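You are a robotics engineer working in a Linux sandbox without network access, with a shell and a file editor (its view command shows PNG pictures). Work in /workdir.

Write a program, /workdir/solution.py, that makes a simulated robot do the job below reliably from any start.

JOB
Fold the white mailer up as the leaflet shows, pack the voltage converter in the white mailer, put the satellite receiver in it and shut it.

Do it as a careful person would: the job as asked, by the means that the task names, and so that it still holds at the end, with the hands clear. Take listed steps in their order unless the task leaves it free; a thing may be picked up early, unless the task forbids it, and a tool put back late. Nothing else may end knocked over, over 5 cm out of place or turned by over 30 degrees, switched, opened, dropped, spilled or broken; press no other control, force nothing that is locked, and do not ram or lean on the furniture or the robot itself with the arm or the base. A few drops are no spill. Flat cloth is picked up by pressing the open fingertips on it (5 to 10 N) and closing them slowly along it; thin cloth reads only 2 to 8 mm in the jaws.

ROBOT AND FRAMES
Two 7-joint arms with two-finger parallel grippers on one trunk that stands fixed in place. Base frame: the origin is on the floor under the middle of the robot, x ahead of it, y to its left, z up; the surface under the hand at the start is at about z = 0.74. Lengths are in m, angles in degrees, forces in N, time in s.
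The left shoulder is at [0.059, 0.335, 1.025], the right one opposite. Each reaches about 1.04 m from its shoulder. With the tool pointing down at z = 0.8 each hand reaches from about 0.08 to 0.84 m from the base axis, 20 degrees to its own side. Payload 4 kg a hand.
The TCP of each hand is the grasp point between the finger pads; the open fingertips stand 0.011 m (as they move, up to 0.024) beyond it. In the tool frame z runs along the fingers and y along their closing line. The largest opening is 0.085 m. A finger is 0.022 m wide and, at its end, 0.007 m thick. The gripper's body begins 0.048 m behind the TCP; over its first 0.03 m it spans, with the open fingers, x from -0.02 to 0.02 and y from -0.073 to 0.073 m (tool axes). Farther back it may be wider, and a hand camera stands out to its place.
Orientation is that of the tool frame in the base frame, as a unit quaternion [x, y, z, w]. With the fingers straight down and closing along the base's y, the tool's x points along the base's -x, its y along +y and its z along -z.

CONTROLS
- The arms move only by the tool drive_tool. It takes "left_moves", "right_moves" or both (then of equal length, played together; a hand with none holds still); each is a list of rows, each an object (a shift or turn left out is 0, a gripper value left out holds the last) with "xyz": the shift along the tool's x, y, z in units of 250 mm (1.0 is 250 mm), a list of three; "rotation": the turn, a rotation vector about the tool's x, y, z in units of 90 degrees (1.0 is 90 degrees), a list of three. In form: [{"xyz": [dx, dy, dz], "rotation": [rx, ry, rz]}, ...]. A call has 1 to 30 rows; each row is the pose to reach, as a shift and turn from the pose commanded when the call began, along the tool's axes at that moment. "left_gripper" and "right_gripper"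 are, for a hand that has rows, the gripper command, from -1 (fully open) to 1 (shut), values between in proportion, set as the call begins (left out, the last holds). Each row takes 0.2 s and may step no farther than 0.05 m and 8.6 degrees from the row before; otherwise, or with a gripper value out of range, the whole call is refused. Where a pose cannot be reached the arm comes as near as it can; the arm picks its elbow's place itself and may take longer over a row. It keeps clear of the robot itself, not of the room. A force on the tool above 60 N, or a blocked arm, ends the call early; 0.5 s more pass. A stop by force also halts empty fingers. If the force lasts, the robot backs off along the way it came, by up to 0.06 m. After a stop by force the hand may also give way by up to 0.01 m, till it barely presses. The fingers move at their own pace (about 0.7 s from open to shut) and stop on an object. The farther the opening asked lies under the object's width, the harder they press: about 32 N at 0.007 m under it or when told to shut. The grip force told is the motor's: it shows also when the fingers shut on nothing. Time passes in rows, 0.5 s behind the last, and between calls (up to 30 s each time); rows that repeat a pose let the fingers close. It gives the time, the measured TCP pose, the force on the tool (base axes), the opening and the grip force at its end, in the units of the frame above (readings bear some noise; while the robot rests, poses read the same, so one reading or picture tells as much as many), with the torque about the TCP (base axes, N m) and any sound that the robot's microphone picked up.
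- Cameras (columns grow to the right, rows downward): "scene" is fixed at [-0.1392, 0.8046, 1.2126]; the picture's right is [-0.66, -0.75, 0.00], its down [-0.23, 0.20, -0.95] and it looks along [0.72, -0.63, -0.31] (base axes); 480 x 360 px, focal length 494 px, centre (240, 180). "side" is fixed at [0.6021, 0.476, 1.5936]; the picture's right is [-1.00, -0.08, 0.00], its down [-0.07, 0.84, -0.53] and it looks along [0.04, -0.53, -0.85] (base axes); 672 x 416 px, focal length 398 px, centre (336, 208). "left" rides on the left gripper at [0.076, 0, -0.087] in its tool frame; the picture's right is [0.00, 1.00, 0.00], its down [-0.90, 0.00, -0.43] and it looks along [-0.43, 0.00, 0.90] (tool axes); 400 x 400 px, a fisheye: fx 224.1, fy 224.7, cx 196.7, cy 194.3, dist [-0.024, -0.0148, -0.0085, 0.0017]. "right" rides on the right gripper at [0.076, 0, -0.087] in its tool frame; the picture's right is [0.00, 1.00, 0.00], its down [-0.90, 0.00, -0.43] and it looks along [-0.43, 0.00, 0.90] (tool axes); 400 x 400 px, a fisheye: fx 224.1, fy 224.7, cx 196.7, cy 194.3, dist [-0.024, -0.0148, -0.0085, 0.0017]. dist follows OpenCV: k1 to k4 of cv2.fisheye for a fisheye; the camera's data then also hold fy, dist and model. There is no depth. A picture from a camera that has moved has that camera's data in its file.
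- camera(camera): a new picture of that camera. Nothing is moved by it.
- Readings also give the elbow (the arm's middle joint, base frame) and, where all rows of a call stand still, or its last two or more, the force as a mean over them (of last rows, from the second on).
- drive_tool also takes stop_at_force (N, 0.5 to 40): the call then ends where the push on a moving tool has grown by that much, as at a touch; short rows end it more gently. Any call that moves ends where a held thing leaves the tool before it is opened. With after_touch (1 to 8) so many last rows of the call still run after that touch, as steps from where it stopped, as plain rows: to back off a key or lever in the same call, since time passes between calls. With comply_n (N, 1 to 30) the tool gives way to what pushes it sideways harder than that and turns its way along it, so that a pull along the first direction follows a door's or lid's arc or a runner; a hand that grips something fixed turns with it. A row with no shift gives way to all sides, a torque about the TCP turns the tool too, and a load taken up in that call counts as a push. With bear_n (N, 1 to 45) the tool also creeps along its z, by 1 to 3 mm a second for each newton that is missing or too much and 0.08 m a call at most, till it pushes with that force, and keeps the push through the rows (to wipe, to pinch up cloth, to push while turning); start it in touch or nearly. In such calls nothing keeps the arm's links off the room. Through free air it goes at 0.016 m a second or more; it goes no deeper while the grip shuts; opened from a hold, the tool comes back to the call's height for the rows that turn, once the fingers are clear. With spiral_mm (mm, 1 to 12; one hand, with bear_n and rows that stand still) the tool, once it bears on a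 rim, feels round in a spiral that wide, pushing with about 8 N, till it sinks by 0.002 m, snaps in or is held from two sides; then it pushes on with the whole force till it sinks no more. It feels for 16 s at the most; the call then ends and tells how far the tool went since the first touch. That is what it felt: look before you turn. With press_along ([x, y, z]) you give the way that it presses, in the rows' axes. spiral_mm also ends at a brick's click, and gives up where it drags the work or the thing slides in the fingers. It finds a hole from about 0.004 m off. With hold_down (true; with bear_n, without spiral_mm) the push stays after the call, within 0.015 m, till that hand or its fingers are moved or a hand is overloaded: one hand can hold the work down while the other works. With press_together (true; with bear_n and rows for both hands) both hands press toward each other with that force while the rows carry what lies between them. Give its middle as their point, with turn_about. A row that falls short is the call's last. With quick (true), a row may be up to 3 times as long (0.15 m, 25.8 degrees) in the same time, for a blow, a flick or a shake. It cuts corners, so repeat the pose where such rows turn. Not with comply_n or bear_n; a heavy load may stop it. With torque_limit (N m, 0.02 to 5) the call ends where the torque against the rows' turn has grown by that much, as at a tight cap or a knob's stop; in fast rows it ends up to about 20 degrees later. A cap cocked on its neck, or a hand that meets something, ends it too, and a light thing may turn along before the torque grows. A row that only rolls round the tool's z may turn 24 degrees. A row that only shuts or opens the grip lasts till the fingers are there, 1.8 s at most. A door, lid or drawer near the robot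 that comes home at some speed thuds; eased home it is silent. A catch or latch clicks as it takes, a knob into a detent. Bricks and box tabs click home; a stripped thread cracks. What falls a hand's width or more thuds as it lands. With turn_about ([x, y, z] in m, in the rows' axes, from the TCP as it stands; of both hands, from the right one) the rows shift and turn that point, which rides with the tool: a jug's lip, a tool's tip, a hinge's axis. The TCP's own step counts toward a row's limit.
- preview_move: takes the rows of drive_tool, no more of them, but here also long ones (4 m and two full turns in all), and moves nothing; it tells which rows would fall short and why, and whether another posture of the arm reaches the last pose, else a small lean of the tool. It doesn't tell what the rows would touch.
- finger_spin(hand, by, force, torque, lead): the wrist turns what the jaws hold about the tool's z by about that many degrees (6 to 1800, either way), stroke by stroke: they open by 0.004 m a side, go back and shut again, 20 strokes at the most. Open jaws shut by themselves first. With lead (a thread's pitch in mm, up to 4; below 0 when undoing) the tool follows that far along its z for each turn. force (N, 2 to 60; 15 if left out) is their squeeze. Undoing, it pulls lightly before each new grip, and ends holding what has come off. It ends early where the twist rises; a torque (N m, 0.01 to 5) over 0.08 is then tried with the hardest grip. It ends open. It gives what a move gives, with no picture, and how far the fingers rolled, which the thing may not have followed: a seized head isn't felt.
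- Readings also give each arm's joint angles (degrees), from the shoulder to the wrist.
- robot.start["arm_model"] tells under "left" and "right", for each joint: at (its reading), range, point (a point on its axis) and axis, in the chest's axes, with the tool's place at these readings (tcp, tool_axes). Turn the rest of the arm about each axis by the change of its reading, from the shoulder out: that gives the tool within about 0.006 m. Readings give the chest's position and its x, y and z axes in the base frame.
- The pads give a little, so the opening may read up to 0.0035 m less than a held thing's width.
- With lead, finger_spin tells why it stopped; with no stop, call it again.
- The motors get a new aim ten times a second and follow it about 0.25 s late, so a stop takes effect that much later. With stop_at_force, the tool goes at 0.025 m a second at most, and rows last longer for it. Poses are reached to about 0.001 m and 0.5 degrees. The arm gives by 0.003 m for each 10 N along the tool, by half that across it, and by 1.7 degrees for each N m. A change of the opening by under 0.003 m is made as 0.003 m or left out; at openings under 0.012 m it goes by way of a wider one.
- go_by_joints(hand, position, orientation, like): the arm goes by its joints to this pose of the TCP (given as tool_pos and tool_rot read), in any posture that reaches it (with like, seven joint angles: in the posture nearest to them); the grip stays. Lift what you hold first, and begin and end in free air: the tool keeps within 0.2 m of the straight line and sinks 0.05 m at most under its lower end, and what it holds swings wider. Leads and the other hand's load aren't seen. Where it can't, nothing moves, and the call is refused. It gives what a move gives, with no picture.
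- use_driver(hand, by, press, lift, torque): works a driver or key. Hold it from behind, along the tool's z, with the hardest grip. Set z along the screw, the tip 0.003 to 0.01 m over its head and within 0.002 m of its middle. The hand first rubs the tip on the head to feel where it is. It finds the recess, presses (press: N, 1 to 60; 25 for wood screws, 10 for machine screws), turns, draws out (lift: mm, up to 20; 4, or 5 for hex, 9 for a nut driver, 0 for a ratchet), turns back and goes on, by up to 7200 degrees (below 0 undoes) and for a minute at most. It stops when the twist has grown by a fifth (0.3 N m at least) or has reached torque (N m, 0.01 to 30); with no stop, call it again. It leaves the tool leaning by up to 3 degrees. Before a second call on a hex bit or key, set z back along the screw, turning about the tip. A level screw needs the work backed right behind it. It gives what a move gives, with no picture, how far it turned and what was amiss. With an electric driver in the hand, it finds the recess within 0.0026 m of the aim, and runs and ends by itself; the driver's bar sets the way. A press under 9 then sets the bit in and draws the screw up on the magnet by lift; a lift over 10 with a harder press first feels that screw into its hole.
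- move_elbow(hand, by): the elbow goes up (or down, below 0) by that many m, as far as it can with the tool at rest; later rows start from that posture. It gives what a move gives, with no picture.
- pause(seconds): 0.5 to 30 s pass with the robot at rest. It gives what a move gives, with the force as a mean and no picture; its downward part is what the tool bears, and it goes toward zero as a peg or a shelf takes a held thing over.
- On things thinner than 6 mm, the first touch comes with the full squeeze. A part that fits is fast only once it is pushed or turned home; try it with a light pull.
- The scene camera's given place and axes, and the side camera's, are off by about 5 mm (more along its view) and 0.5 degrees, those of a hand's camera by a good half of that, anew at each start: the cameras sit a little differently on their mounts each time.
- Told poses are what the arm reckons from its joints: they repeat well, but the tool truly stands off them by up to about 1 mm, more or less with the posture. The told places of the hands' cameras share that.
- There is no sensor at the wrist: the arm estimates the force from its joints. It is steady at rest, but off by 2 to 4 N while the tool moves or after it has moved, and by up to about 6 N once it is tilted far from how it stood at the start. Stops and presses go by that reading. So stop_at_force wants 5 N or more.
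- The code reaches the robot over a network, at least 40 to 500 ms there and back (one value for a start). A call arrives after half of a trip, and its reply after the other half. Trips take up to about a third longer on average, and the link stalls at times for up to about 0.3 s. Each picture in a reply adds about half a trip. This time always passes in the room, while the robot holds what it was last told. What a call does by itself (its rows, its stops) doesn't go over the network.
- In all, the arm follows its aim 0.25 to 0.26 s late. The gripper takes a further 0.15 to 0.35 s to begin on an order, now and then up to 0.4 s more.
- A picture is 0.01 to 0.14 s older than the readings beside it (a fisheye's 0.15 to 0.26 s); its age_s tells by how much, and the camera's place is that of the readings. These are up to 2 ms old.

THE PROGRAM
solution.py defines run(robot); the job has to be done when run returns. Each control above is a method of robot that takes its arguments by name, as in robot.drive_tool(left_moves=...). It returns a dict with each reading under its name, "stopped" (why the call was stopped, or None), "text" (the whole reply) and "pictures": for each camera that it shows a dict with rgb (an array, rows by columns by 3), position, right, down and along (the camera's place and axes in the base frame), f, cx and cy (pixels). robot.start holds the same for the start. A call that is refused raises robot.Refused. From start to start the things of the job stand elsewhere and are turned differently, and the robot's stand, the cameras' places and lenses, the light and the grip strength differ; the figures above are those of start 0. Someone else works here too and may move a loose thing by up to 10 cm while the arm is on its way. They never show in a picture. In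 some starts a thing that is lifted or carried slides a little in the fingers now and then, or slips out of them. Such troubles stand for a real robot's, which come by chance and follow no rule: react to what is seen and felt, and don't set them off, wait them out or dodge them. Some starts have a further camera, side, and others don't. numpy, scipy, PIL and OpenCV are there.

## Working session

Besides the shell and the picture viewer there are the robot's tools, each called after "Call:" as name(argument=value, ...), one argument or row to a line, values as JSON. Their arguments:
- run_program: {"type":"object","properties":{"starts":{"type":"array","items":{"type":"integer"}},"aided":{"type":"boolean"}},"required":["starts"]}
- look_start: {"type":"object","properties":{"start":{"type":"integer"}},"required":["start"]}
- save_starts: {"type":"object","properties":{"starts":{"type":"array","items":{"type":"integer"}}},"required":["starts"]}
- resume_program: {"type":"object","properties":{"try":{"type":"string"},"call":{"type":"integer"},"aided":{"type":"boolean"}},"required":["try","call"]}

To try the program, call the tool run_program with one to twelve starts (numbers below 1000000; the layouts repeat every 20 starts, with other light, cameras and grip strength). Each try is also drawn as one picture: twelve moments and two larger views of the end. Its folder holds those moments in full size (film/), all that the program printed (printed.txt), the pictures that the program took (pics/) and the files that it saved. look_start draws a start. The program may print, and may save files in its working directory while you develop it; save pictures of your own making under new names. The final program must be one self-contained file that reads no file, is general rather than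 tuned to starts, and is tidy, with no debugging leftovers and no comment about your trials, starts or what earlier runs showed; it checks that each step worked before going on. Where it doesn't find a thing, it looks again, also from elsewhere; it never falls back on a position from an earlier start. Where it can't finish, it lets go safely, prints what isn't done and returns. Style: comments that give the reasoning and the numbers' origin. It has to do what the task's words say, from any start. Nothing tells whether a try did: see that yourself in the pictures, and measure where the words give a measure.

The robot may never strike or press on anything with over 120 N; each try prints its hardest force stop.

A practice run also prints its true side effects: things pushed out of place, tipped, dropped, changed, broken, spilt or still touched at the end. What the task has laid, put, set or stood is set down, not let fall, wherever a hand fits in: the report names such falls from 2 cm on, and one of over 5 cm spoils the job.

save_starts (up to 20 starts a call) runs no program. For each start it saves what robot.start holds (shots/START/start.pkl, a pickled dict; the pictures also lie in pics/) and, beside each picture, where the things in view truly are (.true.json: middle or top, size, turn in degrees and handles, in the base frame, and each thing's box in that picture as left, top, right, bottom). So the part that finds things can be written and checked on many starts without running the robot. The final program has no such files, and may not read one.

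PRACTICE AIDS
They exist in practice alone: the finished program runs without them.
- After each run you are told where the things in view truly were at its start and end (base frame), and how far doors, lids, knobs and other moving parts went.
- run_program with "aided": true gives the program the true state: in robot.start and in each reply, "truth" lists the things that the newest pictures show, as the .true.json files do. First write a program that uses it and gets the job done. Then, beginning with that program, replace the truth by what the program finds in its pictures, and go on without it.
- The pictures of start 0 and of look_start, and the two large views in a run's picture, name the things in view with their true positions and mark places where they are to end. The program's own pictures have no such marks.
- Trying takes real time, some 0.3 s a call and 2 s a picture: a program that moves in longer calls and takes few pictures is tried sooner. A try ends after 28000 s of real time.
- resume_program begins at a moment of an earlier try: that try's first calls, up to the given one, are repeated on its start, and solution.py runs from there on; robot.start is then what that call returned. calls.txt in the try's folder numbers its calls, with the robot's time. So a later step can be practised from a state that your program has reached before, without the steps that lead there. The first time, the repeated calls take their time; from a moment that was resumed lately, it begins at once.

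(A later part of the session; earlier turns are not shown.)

```bash
cd /workdir && cat src/e_fold.py
```

```text
def home(hand):
    """Clear of the mailer, with the camera on it."""
    return hand.at(100, 55, 245, roll=5)


def aside(hand):
    return hand.at(230, -20, 200, fwd=10, roll=30)


def before_lid(hand):
    return hand.at(105, -50, 235, fwd=15)


def press(hand, newtons, gap, stiffness=2.4):
    """From gap mm above a surface, sinks the aim till the arm's give makes this force."""
    start, depth = hand.last, 0.6 * newtons / stiffness
    hand.lift(-gap, 10).lift(-depth, 4).go()
    for _ in range(3):
        if hand.load > newtons - 4:
            return
        hand.lift(-min((newtons - hand.load) / stiffness, 9), 4).go()
    if hand.load < newtons - 10:
        raise Upset('nothing bears the hand')


def hold_flat(hand, u, v, out):
    """Pins the card to the table with the outer edge of the shut fingers."""
    tip = SHUT + [0, -7.5, 0]
    hand.grip(0).fly(hand.at(u + 10, v, 90, out, tip=tip), hand.at(u, v, 25, out, tip=tip)).go()
    press(hand, 45, 22)


def let_go(hand, z=90):
    """Takes a holding hand straight up."""
    hand.lift(15, 8)
    hand.lift(z - hand.rig.box.local(hand.last[0])[2] + 24, 40)


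def hook(hand, edge, normal, hinge_normal, radius, passes, repeats, **tool):
    """Starts a flat panel up: a pad pushes against its edge and rises, taking it along by friction."""
    edge, normal, hinge_normal = (np.array([*q, 0.0]) for q in (edge, normal, hinge_normal))
    tip, sunk, raised = tool['tip'], -2.2 * Z, 0

    def plan(points, step=40):
        return hand.plan([hand.at(*q, **tool) for q in points], step)

    def arc(z):
        r = radius - 0.7 * push
        inward = np.sqrt(r * r - raised ** 2) - np.sqrt(r * r - z * z)
        return edge - (push + more * min(z / 50, 1)) * normal - inward * hinge_normal + (z - raised) * Z

    hand.fly(hand.at(*edge + 7 * normal + 40 * Z, **tool)).go()
    for height, push, more in passes + passes[-1:] * repeats:
        plan([edge + 7 * normal + z * Z for z in (20, 10, 5, 2.5, 1, 0)] + [edge + 6 * normal + sunk] * 2)
        plan([edge - d * normal + sunk for d in [*np.arange(-4, push, 2), push]] + [edge - push * normal]).go()
        aimed = -push
        for _ in range(3):
            lag = (hand.where(tip) - edge) @ normal - aimed
            if abs(lag - push) < 1.2:
                break
            aimed -= push - lag
            plan([edge + aimed * normal + sunk, edge + aimed * normal]).go()
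        else:
            raise Upset('no edge was felt')
        note(hand, f'hook lag={lag:.1f} aimed={aimed:.1f}', tip)
        edge = edge + (aimed + lag) * normal
        plan([arc(z) for z in [*np.arange(raised + 1, raised + 10), *np.arange(raised + 10, 30, 2), *np.arange(max(30, raised + 10), height, 4), height]]).go()
        lag = (hand.where(tip) - arc(height)) @ hinge_normal
        note(hand, f'hooktop lag={lag:.1f}', tip)
        low = arc(0.32 * height)
        plan([arc(0.78 * height), arc(0.53 * height), low, low + (push + more + 7) * normal], 15)
        if lag > 1.2 and height == passes[-1][0]:
            break
        raised = 0.04 * radius
    return edge


def front_wall(rig):
    hand, u, length, hinge = rig.right, 30, 60.5, -54
    tool = dict(fwd=3, roll=90, tip=fingertip(85, -1))
    angle, rig.angles['front'] = rig.angles.get('front', 0), 68

    def behind(a, back=0, up=0):
        if a < 90:
            return hand.at(u, hinge - (length - 3.5) * cosd(a) - back, length * sind(a) - 12 + up, **tool)
        r = length - 12
        return hand.at(u, hinge + 1 - r * cosd(a) - 1.5 * sind(a), 2.5 + r * sind(a) - 1.5 * cosd(a), **tool)

    start = max(14, angle - 6)
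    hand.grip(85).fly(hand.at(u + 60, -125, 120, **tool))
    if angle < 12:
        hinge = hook(hand, (u, hinge - length), (0, -1), (0, -1), length, [(29, 8, 1.5)], 2, **tool)[1] + length
    else:
        hand.fly(behind(start, 13, 50)).go()
    hand.plan([behind(start, 13, 1.5)] + [behind(a) for a in [*range(start, 138, 6), 140]], 10).go()
    note(hand, 'front fold', tool['tip'])
    hand.plan([behind(a) for a in range(140, 60, -12)] + [hand.at(u, -95, z, **tool) for z in (50, 100)], 20).go()


def back_wall(rig, top):
    hand, radius = rig.right, 150
    tool = dict(fwd=-3, roll=90, tip=fingertip(85, 1))
    angle, rig.angles['back'] = rig.angles.get('back', 0), 0.55 * top - 13

    def at(a, r, drop):
        return hand.at(114, 54 + r * cosd(a), r * sind(a) - drop, **tool)

    def behind(a):
        return at(a, radius - 0.5, 14) if a < 90 else at(a, radius - 14, 0)

    start = max(8, angle - 6)
    hand.grip(85)
    if angle < 12:
        hand.fly(hand.at(130, 150, 130, yaw=-19, **tool))
        hook(hand, (108, 204.5), (sind(19), cosd(19)), (0, 1), radius + 0.5, [(56, 4.5, 0), (98, 4, -0.5)], 1, yaw=-19, **tool)
    else:
        hand.fly(at(start, radius + 8, -70)).go()
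    hand.plan([at(start, radius + 10, 14)], 20)
    hand.plan([behind(a) for a in [*range(start, top, 5), top]], 15).go()
    note(hand, 'back fold', tool['tip'])
    low = top / 2 - 12
    hand.plan([behind(a) for a in np.arange(top, low, -8)] + [at(low, radius, 14), at(low, radius, -56)], 25).go()


EAR_PATHS = {
    'back': [(158, 75, 80, 18, 18), (160, 88, 40, 19, 18), (154, 97, 24, 22, 18), (142, 98, 20, 26, 18),
             (141, 80, 21, 28, 18), (140, 70, 23, 28, 18), (136, 57, 27, 28, 17), (129, 45, 29, 28, 15),
             (120, 35, 30, 26, 12), (110, 28, 32, 23, 10), (99, 25, 34, 20, 8), (87, 27, 37, 17, 6),
             (75, 33, 39, 15, 4), (63, 42, 35, 15, 4), (54, 53, 29, 15, 4)],
    'front': [(130, -106, 80, 0, -6), (130, -106, 35, 0, -6), (131, -90, 32, 0, -5), (132, -75, 29, 0, -2),
              (131, -58, 28, 0, 2), (127, -45, 29, 0, 3), (120, -35, 30, 0, 4), (110, -28, 32, 0, 5),
              (99, -25, 34, 0, 6), (87, -27, 37, 2, 6), (76, -32, 39, 3, 6), (64, -41, 35, 4, 6), (55, -51, 30, 4, 6)],
}


def ear(hand, wall):
    keys = EAR_PATHS[wall]
    path = [hand.at(*key) for key in keys]
    hand.rig.angles.update({f'{hand.name} {wall} ear': 87, wall: 56})
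    if wall == 'back':
        hand.fly(hand.at(165, 30, 170, 10, 10))
    hand.grip(0).fly(path[0]).go()
    hand.plan(path[1:4], 10).go()
    hand.plan(path[4:-4], 10).plan(path[-4:], 8).go()
    note(hand, 'ear top')
    u, v, _, out, fwd = keys[-6]
    hand.plan(path[-2:-7:-1] + [hand.at(u + 8, v, 90, out, fwd)], 20).go()


def raise_side(hand):
    width = 60
    tip = fingertip(width, -1)
    hand.grip(width).fly(hand.at(226, 0, 120, 4, tip=tip))
    hook(hand, (219, 0), (1, 0), (1, 0), 85, [(46.5, 5.5, 0)], 0, out=4, tip=tip + [0, 0, 0.5])

    def behind(a):
        r, out = np.interp(a, [5, 20, 35, 70], [120, 113, 110, 108]), np.interp(a, [5, 30, 70], [8, 12, 15])
        return 93.4 + r * cosd(a) - 9 * sind(out), 1.5 + r * sind(a) - 9 * cosd(out), out, min(8, a / 7)

    def plan(keys, step):
        return hand.plan([hand.at(u, 0, z, out, fwd, tip=tip) for u, z, out, fwd in keys], step)

    over = [(110, 102, 17, 8), (95, 104, 20, 8), (78, 102, 23, 8), (62, 95, 25, 8), (53, 85, 25, 8)]
    plan([(226, 3, 8, 0)] + [behind(a) for a in [*range(5, 27, 3), *range(30, 71, 5)]], 12)
    plan(over, 8).go()
    note(hand, 'side over', tip)
    plan(over[::-1] + [(140, 92, 15, 8), (165, 88, 10, 8)], 12)
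    plan([(165, 135, 10, 8)], 25).go()


def hold_ears(hand):
    def at(z, width, fwd=0, v=0, u=90):
        return hand.at(u, v, z, fwd=fwd, roll=90, tip=fingertip(width))

    hand.grip(85).fly(at(100, 85, v=2)).go()
    hand.plan([at(70, 85, v=2), at(62, 85, v=2), at(57, 85, v=2)], 15).go()
    note(hand, 'ears touch', fingertip(85))
    for width, z in ((60, 57), (40, 55)):
        hand.grip(width).plan([at(z, width)] * 2).go()
        note(hand, 'ears', fingertip(width))
    hand.grip(20).plan([at(51, 20, 4, 2), at(48, 20, 8, 4, 88), at(45, 20, 10, 5, 88), at(43, 20, 10, 5, 88)]).go()
    note(hand, 'ears', fingertip(20))


def roll_side(hand):
    def plan(keys, width, step=40):
        return hand.plan([hand.at(u, 0, z, out, 8, tip=fingertip(width, 1)) for u, z, out in keys], step)

    hand.grip(50)
    if hand.rig.angles[hand.name + ' inner'] < 20:
        plan([(190, 135, 5), (190, 78, 5)], 50, 20)
        plan([(170, 80, 5), (150, 88, 5), (125, 100, 5), (105, 105, 10), (85, 105, 17), (66, 99, 25), (55, 86, 30)], 50, 8)
    else:
        plan([(160, 135, 5), (140, 95, 20)], 50, 20)
        plan([(112, 74, 30), (75, 72, 30)], 50, 8)
    plan([(52, 74, 30), (51, 62, 24), (49, 48, 14), (48, 34, 0)], 50, 6).go()
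    note(hand, 'rolled', fingertip(50, 1))
    hand.grip(35)
    plan([(62, 26, 0)] * 3, 35).go()


def squeeze_side(hand):
    steps = [(24, 24), (19, 17), (16, 10), (13, 0)]
    for _ in range(12):
        for width, order in steps:
            hand.grip(order).plan([hand.at(95.5, 0, 21, fwd=8, tip=fingertip(width, -1))] * 3).go()
        note(hand, f'squeeze', fingertip(hand.width, -1))
        if hand.width < 7:
            raise Upset('the side wall is not between the fingers')
        if hand.width < 12:
            return
        steps = [(hand.width + 4, hand.width + 4), (hand.width - 3, 0)]
    raise Upset('the inner wall does not come up to the outer one')


WALL = 90.3


def latch_side(hand):
    rig = hand.rig

    def at(v, z, fwd=45):
        return hand.at(WALL, v, z, fwd=fwd)

    hand.grip(16).plan([at(0, 22, 8)] * 3 + [at(10, 27, 20), at(25, 33, 35), at(37, 36)], 10).go()
    if hand is rig.right:
        box, support = fit_place([rig.view(rig.left)], rig.box, rig.angles)
        turn = np.clip(wrap(box.yaw - rig.box.yaw), 0, 7)
        note(None, f'skew {turn:.1f} {support:.0f} {_err(box)}')
        rig.box = rig.box.shifted(WALL, 20, turn).shifted(-WALL, -20)
    for order in (6, 0, 7.5, 4.5):
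        hand.plan([at(37, 36), at(37, 27), at(37, 12 if order else 27)], 5).go()
        hand.grip(order).wait(4).plan([at(37, 26)], 1).go()
        note(hand, f'shut {order} clicks={rig.clicks}')
        hand.plan([at(37, 12)], 3).go()
        for _ in range(5):
            limit = 34 if rig.clicks >= 2 else 51
            if hand.load > limit - 2:
                break
            hand.lift(-min((limit - hand.load) / 2.2, 6), 2).go()
        hand.wait(3).plan([at(37, 22)], 5).go()
        note(hand, f'eased clicks={rig.clicks}')
        if rig.clicks >= 2:
            break
        hand.grip(16).plan([at(37, 26)] * 3)
    hand.go()
    hand.grip(25).plan([at(37, 26)] * 2 + [at(35, 36), at(25, 38, 35)], 12)
    hand.plan([at(5, 70, 30), at(-5, 90, 20)], 25).go()


def seat_side(hand):
    hand.grip(0).plan([hand.at(88, 0, 85, fwd=10)] * 2 + [hand.at(88, 0, 80, fwd=10)], 20)
    press(hand, 33, 15, 1.8)
    note(hand, 'seated')
    hand.plan([hand.at(88, 0, 70, fwd=10)], 8)


def take_wall(hand, goal, depth, v=-10, z=42, fwd=22):
    """Pinches a finished side wall, slides the box to goal and presses it on the table."""
    rig = hand.rig
    hand.grip(35).fly(before_lid(hand), hand.at(WALL, -40, 125, fwd=22)).go()
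    hand.plan([hand.at(WALL, -22, 74, fwd=22)], 30)
    if hand.feel(hand.at(WALL, -14, 50, fwd=22)):
        raise Upset('a finger came down on the wall')
    hand.plan([hand.at(WALL, v, z, fwd=fwd)], 20).go()
    hand.grip(0).wait(1).go()
    if not 7 < hand.width < 12:
        raise Upset('the wall is not between the fingers')
    hand.plan([hand.at(WALL, v, z, fwd=fwd, place=rig.box.toward(goal, k / 4)) for k in range(1, 5)], 15)
    rig.box = goal
    hand.lift(-depth, 3).go()
    note(hand, 'pinch')


def leave_wall(hand, depth):
    hand.lift(depth, 4).go()
    hand.grip(28).wait(3).plan([hand.at(WALL, -20, 68, fwd=22), hand.at(WALL, -40, 125, fwd=22)], 30).go()
    hand.fly(before_lid(hand))


WING_PATH = [(180, -10, 160, 10, 10, 30), (172, 78, 130, 14, 0, 15), (124, 78, 110, 28, 0), (120, 66.5, 106, 30, 0),
             (121.5, 51.5, 106, 30, 3), (116.6, 35, 106, 30, 6), (104.5, 22, 106, 28, 10), (91, 16, 106, 25, 15),
             (72, 16, 108, 20, 22), (54.5, 25.5, 110, 15, 28), (46.5, 36.5, 110, 12, 30), (44.5, 44, 110, 12, 30),
             (44, 49, 110, 12, 30)]


def wing(hand):
    path = [hand.at(*key) for key in WING_PATH]
    hand.rig.angles[hand.name + ' wing'] = 94
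    hand.grip(0).fly(path[0]).go()
    hand.plan(path[1:3], 30).go()
    hand.plan(path[3:], 8).wait(4).go()
    note(hand, 'wing top')
    hand.plan(path[-2:-7:-1] + [hand.at(110, -5, 125, 25, 15), hand.at(130, -30, 150, 15, 15)], 15).go()


def on_flap(lid, flap, r):
    """(v, z) on the tuck flap's outer face, r mm from its hinge, with lid and flap at these angles."""
    a = lid + flap
    return 54 - 104.5 * sind(lid) - r * sind(a) + 1.5 * cosd(a), 62.5 + 104.5 * cosd(lid) + r * cosd(a) + 1.5 * sind(a)


def tuck_flap(rig):
    hand = rig.right
    lean, start = rig.angles.get('lid', 0), rig.angles.get('flap', 0)
    rig.angles['flap'] = 54
    v, z = on_flap(lean, start, 54.5)
    deeper = 3.5 + 2 * rig.tries
    hand.grip(0).fly(hand.at(110, -30, 240, 10, 10), hand.at(0, 40, 250, 10, 10)).go()
    hand.plan([hand.at(0, v + 1, z + 5, 10, 10)], 15).plan([hand.at(0, v, z - deeper, 10, 10)], 2)
    for lid, flap in ((3, 8), (6, 17), (5, 30), (4, 50), (3, 70), (2, 90), (0, 110)):
        v, z = on_flap(lean + lid, flap, 54.5)
        if flap > start:
            hand.plan([hand.at(0, v, z - deeper * (flap < 60), 10, 15 if flap < 100 else 25)], 6)
    hand.go()
    note(hand, 'flap')
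    hand.plan([hand.at(0, -25, 170, 10, 20), hand.at(0, -25, 220, 10, 20)], 15).go()


def shut_lid(rig):
    hand, stop = rig.right, rig.left
    lid, flap = rig.angles['lid'], rig.angles['flap'] + 6

    def behind(u, v, z):
        return stop.at(u, v, z, 50, -15, 180, 20)

    def front_finger(lid, flap, above=0, fwd=0):
        v, z = on_flap(lid, flap, 30)
        return hand.at(0, v, z + above, fwd=fwd + np.interp(lid, [30, 70], [-15, 24]), roll=90, tip=fingertip(40, -1))

    def rear_finger(lid, fwd, width=55, r=64):
        return hand.at(0, 54 - r * sind(lid) + 1.5 * cosd(lid), 62.5 + r * cosd(lid) + 1.5 * sind(lid),
                       fwd=fwd, roll=90, tip=fingertip(width, 1))

    stop.grip(0).fly(stop.at(190, 0, 140, 25, 10, 60), behind(150, 110, 90), behind(60, 95, 55))
    hand.grip(40).fly(hand.at(60, -10, 250, roll=60), front_finger(lid, flap, 40, 12)).go()
    stop.plan([behind(10, 73, 35)], 25).plan([behind(10, 66.3, 35)], 3)
    hand.plan([front_finger(lid, flap, 5)], 10).wait(3)
    hand.plan([front_finger(lid, a) for a in (30, 60, 90, 116) if a > flap], 8)
    hand.plan([front_finger(a, 119) for a in (15, 30, 45, 60, 65, 70) if a > lid], 8).go()
    note(hand, 'tucked')
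    rig.angles.update(lid=91, flap=88)
    hand.grip(55).plan([rear_finger(70, 24, 40), rear_finger(72, 18), rear_finger(74, 12)])
    hand.plan([rear_finger(80, 0), rear_finger(85, -5), rear_finger(97, -5)], 4).go()
    note(hand, 'lid down')
    hand.lift(100)
    stop.plan([behind(20, 85, 45), behind(150, 110, 110)], 30).go()
    stop.fly(stop.at(190, 0, 160, 25, 10, 60))


def drag(rig, goal):
    """Slides the blank with a fingertip of each hand on its outer walls."""
    start = rig.box

    def at(hand, place, z):
        near = min(p.base([140 * hand.side, 0, 0])[0] for p in (start, goal)) < 0.39
        return hand.at(140, 0, z, 10, -15 if near else 10, yaw=-hand.side * wrap(place.yaw + 90),
                       tip=SHUT + [-11 if near else 11, -7.6, 0], place=place)

    for hand in rig.hands:
        hand.grip(0).fly(at(hand, start, 110), at(hand, start, 25))
    rig.play()
    n = 1 + int(max(np.linalg.norm(start.local(goal.origin)) / 12, abs(wrap(goal.yaw - start.yaw)) / 3))
    for hand in rig.hands:
        hand.plan([at(hand, start, 6)], 10).plan([at(hand, start, -1)], 3)
    rig.play()
    note(rig.left, 'drag'), note(rig.right, 'drag')
    for hand in rig.hands:
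        hand.plan([at(hand, start.toward(goal, k / n), -1) for k in range(1, n + 1)]).wait(1)
        hand.plan([at(hand, goal, 8)], 4).plan([at(hand, goal, 80)])
    rig.play()
    rig.box = goal
```

```bash
cd /workdir && cat src/f_pack.py src/g_job.py
```

```text
def elbow_in(hand, pose):
    """Joint angles like those that reach this pose with the elbow leaning inward."""
    (x, y, _), R = pose
    heading = np.degrees(np.arctan2(y + 0.335, x - 0.12))
    return [heading + 20, 35, 30, 100, -12, 45, 190 - hand.bearing(R) - heading]


def facing(thing, turn=0):
    return Place(thing.x, thing.y, wrap(thing.yaw + turn + 185, 180) - 185)


def find_device(hand, name):
    for x, y in ((0.52, -0.24), (0.66, -0.24), (0.42, -0.24), (0.58, -0.33)):
        spot = Place(x, y, -90)
        pose = hand.at(0, 0, 280, roll=30, place=spot)
        hand.go_like(pose, elbow_in(hand, pose))
        thing = spot_devices(hand.rig.view(hand), spot, 330, 26).get(name)
        if thing:
            return thing
    raise Upset(f'the {name} is not to be seen')


def over(hand, place, size, v, z):
    return hand.in_reach(hand.at(0, v, z, fwd=10, tip=fingertip(size), place=place))


def hover(hand, name, thing, turn, size):
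    """Opens the hand over a device, following it if it has moved. Gives the devices seen from there."""
    hand.grip(min(size + 22, 85)).wait(1).go()
    for _ in range(3):
        pose = over(hand, facing(thing, turn), size, 30, 120)
        hand.go_like(pose, elbow_in(hand, pose))
        things = spot_devices(hand.rig.view(hand), thing, 170, 26)
        if name not in things:
            raise Upset(f'the {name} is no longer where it was')
        guess, thing = thing, things[name]
        if facing(thing, turn).near(facing(guess, turn), 25, 20):
            break
    note(None, 'device ' + dev_err(name, thing))
    return things


def crowding(things, name):
    """How far a device must go along its u, so that a finger has 35 mm between it and the other."""
    for other in things.keys() - {name}:
        points = things[name].local(things[other].base(grid(1, 0.1) * [*DEVICES[other], 0] / 2))
        u = points[np.abs(points[..., 1]) < 20, 0]
        gap = np.abs(u).min(initial=np.inf) - DEVICES[name][0] / 2
        if gap < 26:
            return (gap - 35) * np.sign(u.mean())
    return 0


def take(hand, name, place, size):
    """Shuts the fingers across this size of a device, 6 mm above what it lies on. Gives their height."""
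    hand.plan([over(hand, place, size, 0, z) for z in (60, 36)], 30)
    hand.feel(over(hand, place, size, 0, -4))
    ground = min(hand.where(fingertip(hand.width, finger))[2] for finger in (-1, 1)) - 2
    note(hand, f'felt {ground:.1f}', fingertip(hand.width))
    if ground > 18:
        raise Upset(f'a finger came down on the {name}')
    z = max(ground, 0) + 6
    hand.plan([over(hand, place, size, 0, z)], 5).go()
    hand.grip(0).wait(1).go()
    note(hand, 'gripped')
    if abs(hand.width - size) > 3:
        raise Upset(f'the fingers missed the {name}')
    return z


def off_centre(hand, name):
    """How far the held device's middle lies beyond the fingertips, away from the camera."""
    p, R = hand.pose
    x, y, z = p + R @ fingertip(hand.width) / 1000
    tips = Place(x, y, np.degrees(np.arctan2(-R[1, 1], -R[0, 1])))
    points = grid(70, 1)[:, 54:-54] + [0, 0, 1000 * (z - TABLE) + 12]
    light = np.log(hand.rig.view(hand).colours(tips.base(points)).sum(-1) + 30)
    detail = np.abs(light - cv2.GaussianBlur(light, (7, 1), 1.5)).mean(1)
    off = np.convolve(detail, np.ones(LABEL[0]), 'same').argmax() - 70
    note(None, f'held {off} ' + dev_err(name, tips))
    return off


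def pick(hand, name, thing):
    """Takes a device across its width. Where the other leaves no room, first moves it off by its ends."""
    width, length = DEVICES[name]
    things = hover(hand, name, thing, 0, width)
    away = crowding(things, name)
    if away:
        thing = things[name].shifted(away, 0)
        place = facing(hover(hand, name, things[name], 90, length)[name], 90)
        z = take(hand, name, place, length)
        goal = Place(thing.x, thing.y, place.yaw)
        hand.plan([over(hand, at, length, 0, z + up) for at, up in ((place, 4), (goal, 4), (goal, -1))], 10).go()
        hand.grip(85).wait(2).plan([over(hand, goal, length, 0, 100)], 20).go()
        things = hover(hand, name, thing, 0, width)
    place = facing(things[name])
    take(hand, name, place, width)
    if abs(off_centre(hand, name)) > 6:
        raise Upset(f'the {name} is not held by its middle')
    hand.carrying = True
    hand.plan([over(hand, place, width, 0, 52)], 20).go()


def carry(hand, name):
    """Brings a device beside the box, low over the table and well clear of the lid's wing."""
    tip = fingertip(DEVICES[name][0])
    v = np.clip(hand.where()[1], -15, 120)
    hand.fly(*[hand.at(*key, 55, fwd=10, tip=tip) for key in ((255, v), (255, -15), (200, -15))]).go()


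def lay_in(hand, name, u):
    rig, width, tilt = hand.rig, DEVICES[name][0], -u / 3
    tip = fingertip(width)
    if abs(off_centre(hand, name)) > 11:
        raise Upset(f'the {name} has slid in the fingers')

    def at(part, v, z):
        p, R = hand.at(u * part, v, z, fwd=10, tip=tip)
        R = rig.box.axes @ rot(Y, tilt) @ rig.box.axes.T @ R
        return rig.box.base([u * part, v, z]) - R @ tip / 1000, R

    hand.plan([hand.at(180, -12, 97, fwd=10, tip=tip), hand.at(100, -12, 97, fwd=10, tip=tip), at(0.6, -8, 97)])
    hand.plan([at(0.7, -2, 60), at(1, 3, 38)], 20)
    hand.feel(at(1, 3, 9 + width / 2 * sind(abs(tilt))))
    note(hand, 'set ' + dev_err(name, rig.box), tip)
    if abs(hand.width - width) > 3:
        raise Upset(f'the {name} slipped out')
    hand.carrying = False
    hand.grip(width + 5).wait(2).go()
    hand.plan([at(0.95, 3, 38), at(0.7, -2, 60), at(0.6, -8, 110), hand.at(120, -30, 160, fwd=10, tip=tip)], 30).go()


def pattern(views, box, u):
    """How much the brightness varies along u at this spot in the box. A device's label and rim give
    0.05 and more, the bare floor under 0.02; the shadows of the lid and walls run along u."""
    contrasts = []
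    for view in views[:2]:
        light = np.log(view.colours(box.base(grid(30, 1)[:, 8:-8] + [u, 3, 21])).sum(-1) + 10)
        detail = cv2.GaussianBlur(light, (0, 0), 1) - cv2.GaussianBlur(light, (0, 0), 4, sigmaY=1)
        contrasts.append(detail[8:-8, 8:-8].std())
    note(None, f'contrast {np.round(contrasts, 3)}')
    return max(contrasts)


POSTURES = {'left': [-10, 10, -30, 110, 15, 45, 135], 'right': [20, 10, -25, 100, 30, 50, 100]}
BAND, BLANK, FRONT, UPRIGHT = (245, -60, 60), (150, -60, 295), (150, -140, 0), (150, -110, 200)


def overview(hand, place=None):
    return hand.at(170, 50, 290, fwd=28, roll=20, place=place)


def rear_view(hand):
    return hand.at(130, 90, 230, out=25, roll=90)


def look(rig):
    """Finds the mailer anew with both cameras, adding views from elsewhere while few of its edges show."""
    for _ in range(3):
        rig.views = []
        for vantage in (home, rear_view, overview):
            for hand in rig.hands:
                hand.fly(vantage(hand))
            rig.play()
            rig.views += [rig.view(hand) for hand in rig.hands]
            box, support = find_place(rig.views, rig.box, rig.angles)
            note(None, f'look {support:.0f} {_err(box)} before')
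            if support > 130:
                break
        if support < 70:
            break
        steady, rig.box = box.near(rig.box, 15, 6), box
        if steady:
            for hand in rig.hands:
                hand.fly(home(hand))
            rig.play()
            return
    raise Upset('the mailer is not to be seen')


def glance(rig, hand):
    """Makes sure, with the free hand's camera, that the mailer did not move before it was held."""
    box, support = fit_place([rig.view(hand)], rig.box, rig.angles)
    note(None, f'glance {support:.0f} {_err(box)} before')
    if support > 40 and box.near(rig.box, 10, 5):
        if not box.near(rig.box, 4, 2.5):
            rig.box = box
    elif support > 40 or rig.tries == 0:
        raise Upset('the mailer has moved')


def judge(rig, *options):
    """Notes which of these settings of the hinges the last look shows, and gives its number."""
    best = likeliest(rig.views, rig.box, rig.angles, options)
    rig.angles.update(best)
    note(None, f'judge {best} {np.sort(DBG[-1])[-1] - np.sort(DBG[-1])[-2]:.0f}')
    return options.index(best)


def bring(rig, *room):
    """Slides the mailer, while its side walls lie flat, to where there is this room around it."""
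    goal = rig.ground.spot(*room)
    for _ in range(4):
        if rig.box.near(goal, 14, 3):
            return
        drag(rig, rig.box.toward(goal, 1.1))
        look(rig)
        note(None, f'goal {goal.x:.3f} {goal.y:.3f}')
    if not rig.box.near(goal, 40, 8):
        raise Upset('the mailer does not slide along')


def station(rig, y):
    return Place(rig.ground.spot(UPRIGHT).x, y, -90)


def shift(rig, hand, y):
    """Slides the box by a finished side wall, unless it is near enough to this station."""
    if rig.box.near(station(rig, y), 20, 4):
        return False
    take_wall(hand, station(rig, y), 0)
    leave_wall(hand, 0)
    look(rig)
    return True


def find_mailer(rig):
    spot = SQUARE.shifted(*[(0, 0), (0, 110), (-80, 40), (80, 40)][rig.tries % 4])
    for hand in rig.hands:
        hand.go_like(overview(hand, spot), POSTURES[hand.name])
    views = [rig.view(hand) for hand in rig.hands]
    for hand in rig.hands:
        hand.fly(hand.at(150, 10, 290, roll=5, place=spot))
    rig.play()
    views += [rig.view(hand) for hand in rig.hands]
    box, support = fit_place(views, rough_place(views, spot, {}, 250, range(-180, 180, 6)), {})
    note(None, f'survey {support:.0f} {_err(box)}')
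    if support < 120:
        raise Upset('the mailer is not to be seen')
    rig.box, rig.ground = box, Ground(views, box)


def calibrate(rig):
    bring(rig, BAND, BLANK, FRONT)
    views = []
    for key in ((130, -10, 200, 0, 0, 170), (150, 60, 170, 0, 0, 90), (150, -20, 200, 0, 10, 10)):
        for hand in rig.hands:
            hand.fly(hand.at(*key))
        rig.play()
        views += [rig.view(hand) for hand in rig.hands]
    box, mounts, spread = fit_mounts(views, find_place(views[-2:], rig.box, {})[0], rig.mounts)
    note(None, f'calibrated {spread:.2f} {_err(box)}')
    if spread > 0.9:
        raise Upset('the pictures of the mailer do not agree')
    rig.box, rig.mounts = box, mounts


def stands(rig, wall, least):
    judge(rig, *[{wall: angle} for angle in range(0, 88, 3)])
    return rig.angles[wall] >= least


def fold_front(rig):
    bring(rig, BAND, BLANK, FRONT)
    hold_flat(rig.left, 25, 30, 35)
    glance(rig, rig.right)
    front_wall(rig)
    let_go(rig.left)


def fold_back(rig, top, hold):
    bring(rig, BAND, BLANK)
    hold_flat(rig.left, *hold)
    glance(rig, rig.right)
    back_wall(rig, top)
    let_go(rig.left)


def fold_ears(rig, hand):
    holder = rig.other(hand)
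    bring(rig, BAND, UPRIGHT)
    hold_flat(holder, *((20, 0, 35) if holder is rig.left else (40, 0, 10)))
    glance(rig, hand)
    for wall in ('back', 'front'):
        if not rig.angles.get(f'{hand.name} {wall} ear'):
            ear(hand, wall)
    let_go(holder, 110)


def are_folded(rig, *names):
    return all([judge(rig, {name: 0}, {name: 90}) for name in names])


def side_states(hand):
    """A side wall flat; sprung back from being raised, rolled, or squeezed a little or fully; and locked."""
    states = [{f'{hand.name} {part}': angle for part, angle in zip(('outer', 'top', 'inner'), angles)}
              for angles in ((0, 0, 0), (46, 22, 5), (46, 48, 9), (48, 48, 36), (50, 52, 59), (90, 90, 90))]
    if hand.name == 'right':
        for state, walls in zip(states, (58, 58, 66, 66, 66, 90)):
            state.update(front=walls, back=walls)
    return states


def fold_side(rig, hand):
    holder, (flat, raised, *_, locked) = rig.other(hand), side_states(hand)
    outer = rig.angles.get(hand.name + ' outer', 0)
    if outer < 90:
        rig.clicks = 0
    if hand is rig.left:
        take_wall(holder, station(rig, 0.03), 8, 0, 30, 10)
    elif outer == 0:
        bring(rig, BAND, UPRIGHT)
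        hold_flat(holder, 40, 0, 10)
    glance(rig, hand)
    if outer == 0:
        rig.angles.update(raised)
        raise_side(hand)
        if hand is rig.right:
            let_go(holder, 110)
            look(rig)
        else:
            hand.fly(home(hand)).go()
            rig.views = [rig.view(hand)]
        if judge(rig, flat, raised) == 0:
            raise Upset('the side wall stayed flat')
    if hand is rig.right:
        hold_ears(holder)
    hand.fly(hand.at(190, 0, 170, 5, 8)).go()
    if outer < 90:
        roll_side(hand)
        rig.angles.update(locked)
    else:
        hand.grip(35).fly(hand.at(80, -20, 125, fwd=8)).go()
        hand.plan([hand.at(80, 0, 75, fwd=8), hand.at(80, 0, 26, fwd=8)], 15).go()
    squeeze_side(hand)
    latch_side(hand)
    if rig.clicks >= 2:
        seat_side(hand)
    hand.plan([hand.at(WALL, -30, 125, fwd=20)], 25).go()
    hand.fly(before_lid(hand)).go()
    if hand is rig.right:
        let_go(holder, 110)
    else:
        leave_wall(holder, 8)


def is_latched(rig, hand):
    if judge(rig, *side_states(hand)) < 5:
        look(rig)
    return judge(rig, *side_states(hand)) == 5 and rig.clicks >= 2


def pack(rig, name):
    hand = rig.right
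    if rig.tries == 0:
        rig.slot = min((-37, 36), key=lambda u: pattern(rig.views, rig.box, u) - 0.02 * (u < 0))

    def go_beside():
        hand.grip(85).fly(hand.at(230, -20, 240, roll=30)).go()

    go_beside()
    thing = find_device(hand, name)
    if shift(rig, rig.left, np.clip(thing.y + 0.235, 0.03, 0.16)):
        go_beside()
    pick(hand, name, thing)
    carry(hand, name)
    note(hand, 'carried ' + dev_err(name, Place(*hand.pose[0][:2], -90)))
    box, support = find_place([rig.view(rig.left)], rig.box, rig.angles)
    note(None, f'left look {support:.0f} {_err(box)} before')
    if support > 60 and not box.near(rig.box, 4, 2.5):
        rig.box = box
    rig.left.fly(aside(rig.left)).go()
    lay_in(hand, name, rig.slot)
    hand.go_like(home(hand), [20, 30, -20, 85, 15, 65, 130])


def is_packed(rig, name):
    seen = [spot_devices(view, rig.box, 100, 21).get(name) for view in rig.views]
    inside = any((np.abs(rig.box.local(thing.origin)) < [70, 35, 1]).all() for thing in seen if thing)
    return inside or pattern(rig.views, rig.box, rig.slot) > 0.032


def fold_wing(rig, hand):
    holder = rig.other(hand)
    take_wall(holder, station(rig, 0.03 if hand is rig.left else 0.14), 6)
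    hand.fly(home(hand)).go()
    glance(rig, hand)
    wing(hand)
    hand.fly(aside(hand))
    leave_wall(holder, 6)


def fold_flap(rig):
    take_wall(rig.left, station(rig, 0.14), 6)
    glance(rig, rig.right)
    tuck_flap(rig)
    rig.right.fly(aside(rig.right))
    leave_wall(rig.left, 6)


def is_bent(rig):
    judge(rig, *[dict(lid=lid, flap=flap) for lid in range(-1, 16, 2) for flap in (0, 25, 54)])
    return rig.angles['flap'] == 54


def shut(rig):
    if rig.angles['lid'] < 16:
        shift(rig, rig.left, 0.02)
    shut_lid(rig)


def is_shut(rig):
    ajar = [dict(lid=lid, flap=flap) for lid in range(0, 73, 8) for flap in (-40, 0, 30, 56, 90, 120)]
    return judge(rig, dict(lid=91, flap=88), *ajar) == 0


def back_off(rig):
    """Sets down or lets go of what is held and takes the hands straight up, a holding one last."""
    rig.quick = False
    for hand in rig.hands:
        hand.queue = []
    for hand in sorted(rig.hands, key=lambda hand: hand.load):
        carrying, hand.carrying = hand.carrying, False
        if carrying and hand.width > 40:
            p, R = hand.aim
            hand.feel((p - Z * hand.where(fingertip(hand.width))[2] / 1000, R))
        if hand.width > 2 and hand.reading('grasp_force') > 5:
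            hand.grip(min(hand.width + 10, 85)).wait(3).go()
        height = hand.where()[2]
        if height < 220:
            p, R = hand.lift(15, 8).last
            hand.plan([hand.in_reach((p + Z * (225 - height) / 1000, R))], 30).go()


def achieve(rig, work, done):
    """Does a step and looks at the result, up to four times."""
    trouble = 'it does not look right'
    for rig.tries in range(4):
        try:
            work()
            if not done:
                return
        except Upset as upset:
            trouble = upset
            note(None, f'UPSET {upset}'[:150])
            back_off(rig)
        if rig.ground:
            look(rig)
        if done and done():
            return
        note(None, 'RETRY')
    raise Upset(trouble)


def steps(rig):
    left, right = rig.hands
    yield 'find the mailer', lambda: find_mailer(rig), None
    yield 'measure it', lambda: calibrate(rig), None
    yield 'fold up the front wall', lambda: fold_front(rig), lambda: stands(rig, 'front', 54)
    yield 'raise the back wall', lambda: fold_back(rig, 100, (20, -25, 35)), lambda: stands(rig, 'back', 24)
    yield 'crease it', lambda: fold_back(rig, 146, (190, -10, 20)), lambda: stands(rig, 'back', 54)
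    for hand in (right, left):
        yield (f'fold in the {hand.name} ears', lambda hand=hand: fold_ears(rig, hand),
               lambda hand=hand: are_folded(rig, f'{hand.name} back ear', f'{hand.name} front ear'))
    for hand in (right, left):
        yield f'lock the {hand.name} side wall', lambda hand=hand: fold_side(rig, hand), lambda hand=hand: is_latched(rig, hand)
    for name in DEVICES:
        yield f'pack the {name}', lambda name=name: pack(rig, name), lambda name=name: is_packed(rig, name)
    for hand in (left, right):
        yield (f'fold in the {hand.name} wing', lambda hand=hand: fold_wing(rig, hand),
               lambda hand=hand: are_folded(rig, hand.name + ' wing'))
    yield 'fold the tuck flap', lambda: fold_flap(rig), lambda: is_bent(rig)
    yield 'shut the lid', lambda: shut(rig), lambda: is_shut(rig)


def run(robot):
    rig = Rig(robot)
    to_do = list(steps(rig))
    try:
        while to_do:
            note(None, '== ' + to_do[0][0])
            achieve(rig, *to_do[0][1:])
            del to_do[0]
        print('The mailer is folded, packed and shut.')
    except Upset as upset:
        print(f'Stopped: {upset}. Not done: ' + ', '.join(what for what, *_ in to_do) + '.')
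```

```bash
cd /workdir && cat src/z_dev.py mk.sh lg.sh rs.py
```

```text
# ---------------------------------------------------------------- development only
import builtins, pickle, os, time, traceback
_log = open('log.txt', 'w')
def print(*a, **k): builtins.print(*a, file=_log, flush=True)
DEV = {'truth': {}, 'n': 0, 'views': 0, 'el': 0}
def _see(reply):
    for t in reply.get('truth') or []: DEV['truth'][t['name']] = dict(t, n=DEV['n'])
_REF = {'front wall': (0, -54), 'back wall': (0, 54), 'right outer wall': (93.4, 0), 'left outer wall': (-93.4, 0)}
_FLAT = {'front wall': (0, -84.3), 'back wall': (0, 84.5), 'lid': (0, 167), 'tuck flap': (0, 246.7)}
for _n, _s in (('right', 1), ('left', -1)):
    _FLAT.update({_n + ' outer wall': (_s * 123.8, 0), _n + ' wall top': (_s * 157.6, 0), _n + ' inner wall': (_s * 191, 0)})
def truebox():
    a = []; b = []; y0 = None
    for t in DEV['truth'].values():
        if t['n'] != DEV['n']: continue
        n = t['name'][13:]
        if t['name'] == 'white mailer': a.append((0, 0)); b.append(t['centre'][:2]); y0 = t['yaw']
        if n in _REF: a.append(_REF[n]); b.append(t['pivot'][:2])
        if n in _FLAT and abs(t['centre'][2] - 0.7415) < 0.0015: a.append(_FLAT[n]); b.append(t['centre'][:2])
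    if not a or (len(a) < 3 and y0 is None): return None
    a = np.array(a) / 1000; b = np.array(b); A = a - a.mean(0); B = b - b.mean(0)
    y = np.degrees(np.arctan2((A[:, 0] * B[:, 1] - A[:, 1] * B[:, 0]).sum(), (A * B).sum())) if len(a) > 2 else y0
    return Place(*(b.mean(0) - rot(Z, y)[:2, :2] @ a.mean(0)), y)
def _err(B):
    T = truebox()
    return '' if T is None else f"d=({B.local(T.origin)[0]:.1f},{B.local(T.origin)[1]:.1f},{wrap(T.yaw - B.yaw):.1f})"
_shown = {}
def _angles():
    out = []
    for t in DEV['truth'].values():
        if 'now' in t and abs(t['now'] - _shown.get(t['name'], 0)) > 2.5:
            _shown[t['name']] = t['now']; out.append(''.join(w[0] for w in t['name'].split()[2:]).upper() + f"={t['now']:.0f}")
    m = DEV['truth'].get('white mailer')
    if m and m['tilt']: out.append(f"tilt{m['tilt']}")
    return ' '.join(out)
def note(hand, text, tip=SHUT):
    rig = DEV['rig']; s = f"[{DEV['n']}/{DEV['views'] - 1}] {rig.reply['time_s']:.0f}s {text}"
    if hand:
        f = rig.box.axes.T @ hand.reading('ft_force') * [hand.side, 1, 1]
        s += f" {hand.name[0].upper()}({','.join(f'{x:.1f}' for x in hand.where(tip))}) F({','.join(f'{x:.0f}' for x in f)}) w{hand.width:.1f} o{rig.other(hand).load:.0f}"
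    print(s, _err(rig.box), _angles())
_call, _view, _run, _init, _true = Rig.call, Rig.view, run, Rig.__init__, Rig.true_up
def call(self, control, **k):
    before = {n: np.array(t['centre']) for n, t in DEV['truth'].items() if n in ('white mailer', *DEVICES)}
    was = {t['name']: t['now'] for t in DEV['truth'].values() if 'now' in t}, [h.width for h in self.hands]
    _call(self, control, **k); DEV['n'] += 1; _see(self.reply); r = self.reply
    for n, c in before.items():
        t = DEV['truth'][n]; d = np.linalg.norm(np.array(t['centre']) - c)
        if t['n'] != DEV['n'] or d < 0.012: continue
        if n == 'white mailer' and min(np.linalg.norm(self.box.origin[:2] - t['centre'][:2]), np.linalg.norm(sum(h.pose[0][:2] for h in self.hands) / 2 - t['centre'][:2])) < 0.02: continue
        if n != 'white mailer' and (min(np.linalg.norm(h.pose[0] - t['centre']) for h in self.hands) < 0.03 or np.linalg.norm(self.box.origin[:2] - t['centre'][:2]) < 0.06): continue
        print(f"  MOVED [{DEV['n']}] {n} {c} -> {t['centre']} {t['yaw']} hands {r['left_tool_pos']} {r['right_tool_pos']}")
    if r['stopped']: print(f"  STOP [{DEV['n']}]", r['stopped'][:160], r['left_ft_force'], r['right_ft_force'])
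    for l in r['text'].split('\n'):
        if 'out of reach' in l or 'short by' in l or l.startswith('heard'): print(f"  > [{DEV['n']}]", l[:200], *([r['left_joint angles'], r['right_joint angles']] if 'heard' not in l else []))
    if r['right_elbow'][1] < min(-0.37, DEV['el'] - 0.005) and DEV['n'] > 2: DEV['el'] = r['right_elbow'][1]; print(f"  ELBOW [{DEV['n']}]", r['right_elbow'])
    if control != 'drive_tool' and VERBOSE: print(f"  {control} [{DEV['n']}] {r['time_s']}", np.round(r['left_joint angles']).tolist(), np.round(r['right_joint angles']).tolist(), r['right_elbow'])
    pickle.dump(dict(box=(self.box.x, self.box.y, self.box.yaw), angles=self.angles, mounts=[self.mounts[h] for h in self.hands], aims=[h.aim for h in self.hands], q=[r['left_joint angles'], r['right_joint angles']], F=[r['left_ft_force'], r['right_ft_force']], n=DEV['n'], control=control, args=k, was=was, widths=[h.width for h in self.hands]), DEV['trace']); DEV['trace'].flush()
def view(self, hand):
    class Spy:
        def camera(_, **k):
            r = robot.camera(**k); DEV['n'] += 1; _see(r); return r
    robot, self.robot = self.robot, Spy()
    try: v = _view(self, hand)
    finally: self.robot = robot
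    T = truebox()
    pickle.dump(dict(picture=v.picture, mount=self.mounts[hand], hand=hand.name, box=(self.box.x, self.box.y, self.box.yaw), angles=dict(self.angles), true=T and (T.x, T.y, T.yaw), truth=DEV['truth'], n=DEV['n']), open(f"view{DEV['views']:02d}.pkl", 'wb'))
    DEV['views'] += 1
    return v
def true_up(self, hands):
    for h in hands:
        e = np.linalg.norm(h.pose[0] - h.aim[0]) * 1000, np.degrees(np.linalg.norm(turn_between(h.pose[1], h.aim[1])))
        if e[0] > 2 or e[1] > 0.85: print(f"  OFF [{DEV['n']}] {h.name} {e[0]:.1f} mm {e[1]:.1f} deg")
    _true(self, hands)
def init(self, robot):
    _init(self, robot); DEV['rig'] = self; DEV['trace'] = open('trace.pkl', 'wb'); _see(robot.start)
Rig.call, Rig.view, Rig.__init__, Rig.true_up = call, view, init, true_up
def dev_err(name, P):
    t = DEV['truth'][name]; q = P.local(np.array(t['centre']))
    return f"e=({q[0]:.0f},{q[1]:.0f},{q[2]:.0f},{wrap(t['yaw'] - 90 - P.yaw, 180):.0f})"
def run(robot):
    try: _run(robot)
    except Exception: print(traceback.format_exc()[-700:])
    note(None, 'END')
USE_TRUTH = True
VERBOSE = False
#!/bin/bash
cd /workdir; cat src/[a-y]_*.py src/z_dev.py $1 > solution.py; python chk.py
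#!/bin/bash
# lg.sh RUN pattern
grep -E "$2" /workdir/runs/$1/log.txt | sed -E 's/the commanded pose is now the measured one//; s/approached as far as the arm can//; s/ d=\(/ (/g' | cut -c1-${3:-170}
# usage: python rs.py RUN N body.py  -> solution.py that resumes with the state after call N and runs body(rig)
import sys,pickle,subprocess,numpy as np
run,N,body=sys.argv[1],int(sys.argv[2]),sys.argv[3]
f=open(f'runs/{run}/trace.pkl','rb'); T=[]
try:
    while 1: T.append(pickle.load(f))
except EOFError: pass
t=next((t for t in T if t['n']>N),T[-1])
try: model=pickle.load(open(f'runs/{run}/model.pkl','rb'))
except Exception: model=pickle.load(open('shots/4/start.pkl','rb'))['arm_model']
s=f'''
def _run(robot):
    DEV['n']={N}
    robot.start.setdefault('arm_model',{model!r})
    rig=Rig(robot); rig.box=Place(*{tuple(map(float,t['box']))}); rig.angles={ {k:float(v) for k,v in t['angles'].items()} }
    for h,m,a in zip(rig.hands,{[m.tolist() for m in t['mounts']]},{[[a.tolist() for a in x] for x in t['aims']]}):
        rig.mounts[h]=np.array(m); h.aim=np.array(a[0]),np.array(a[1])
    body(rig)
'''
open('/tmp/extra.py','w').write(s+open(body).read()); subprocess.run(['./mk.sh','/tmp/extra.py'])
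```

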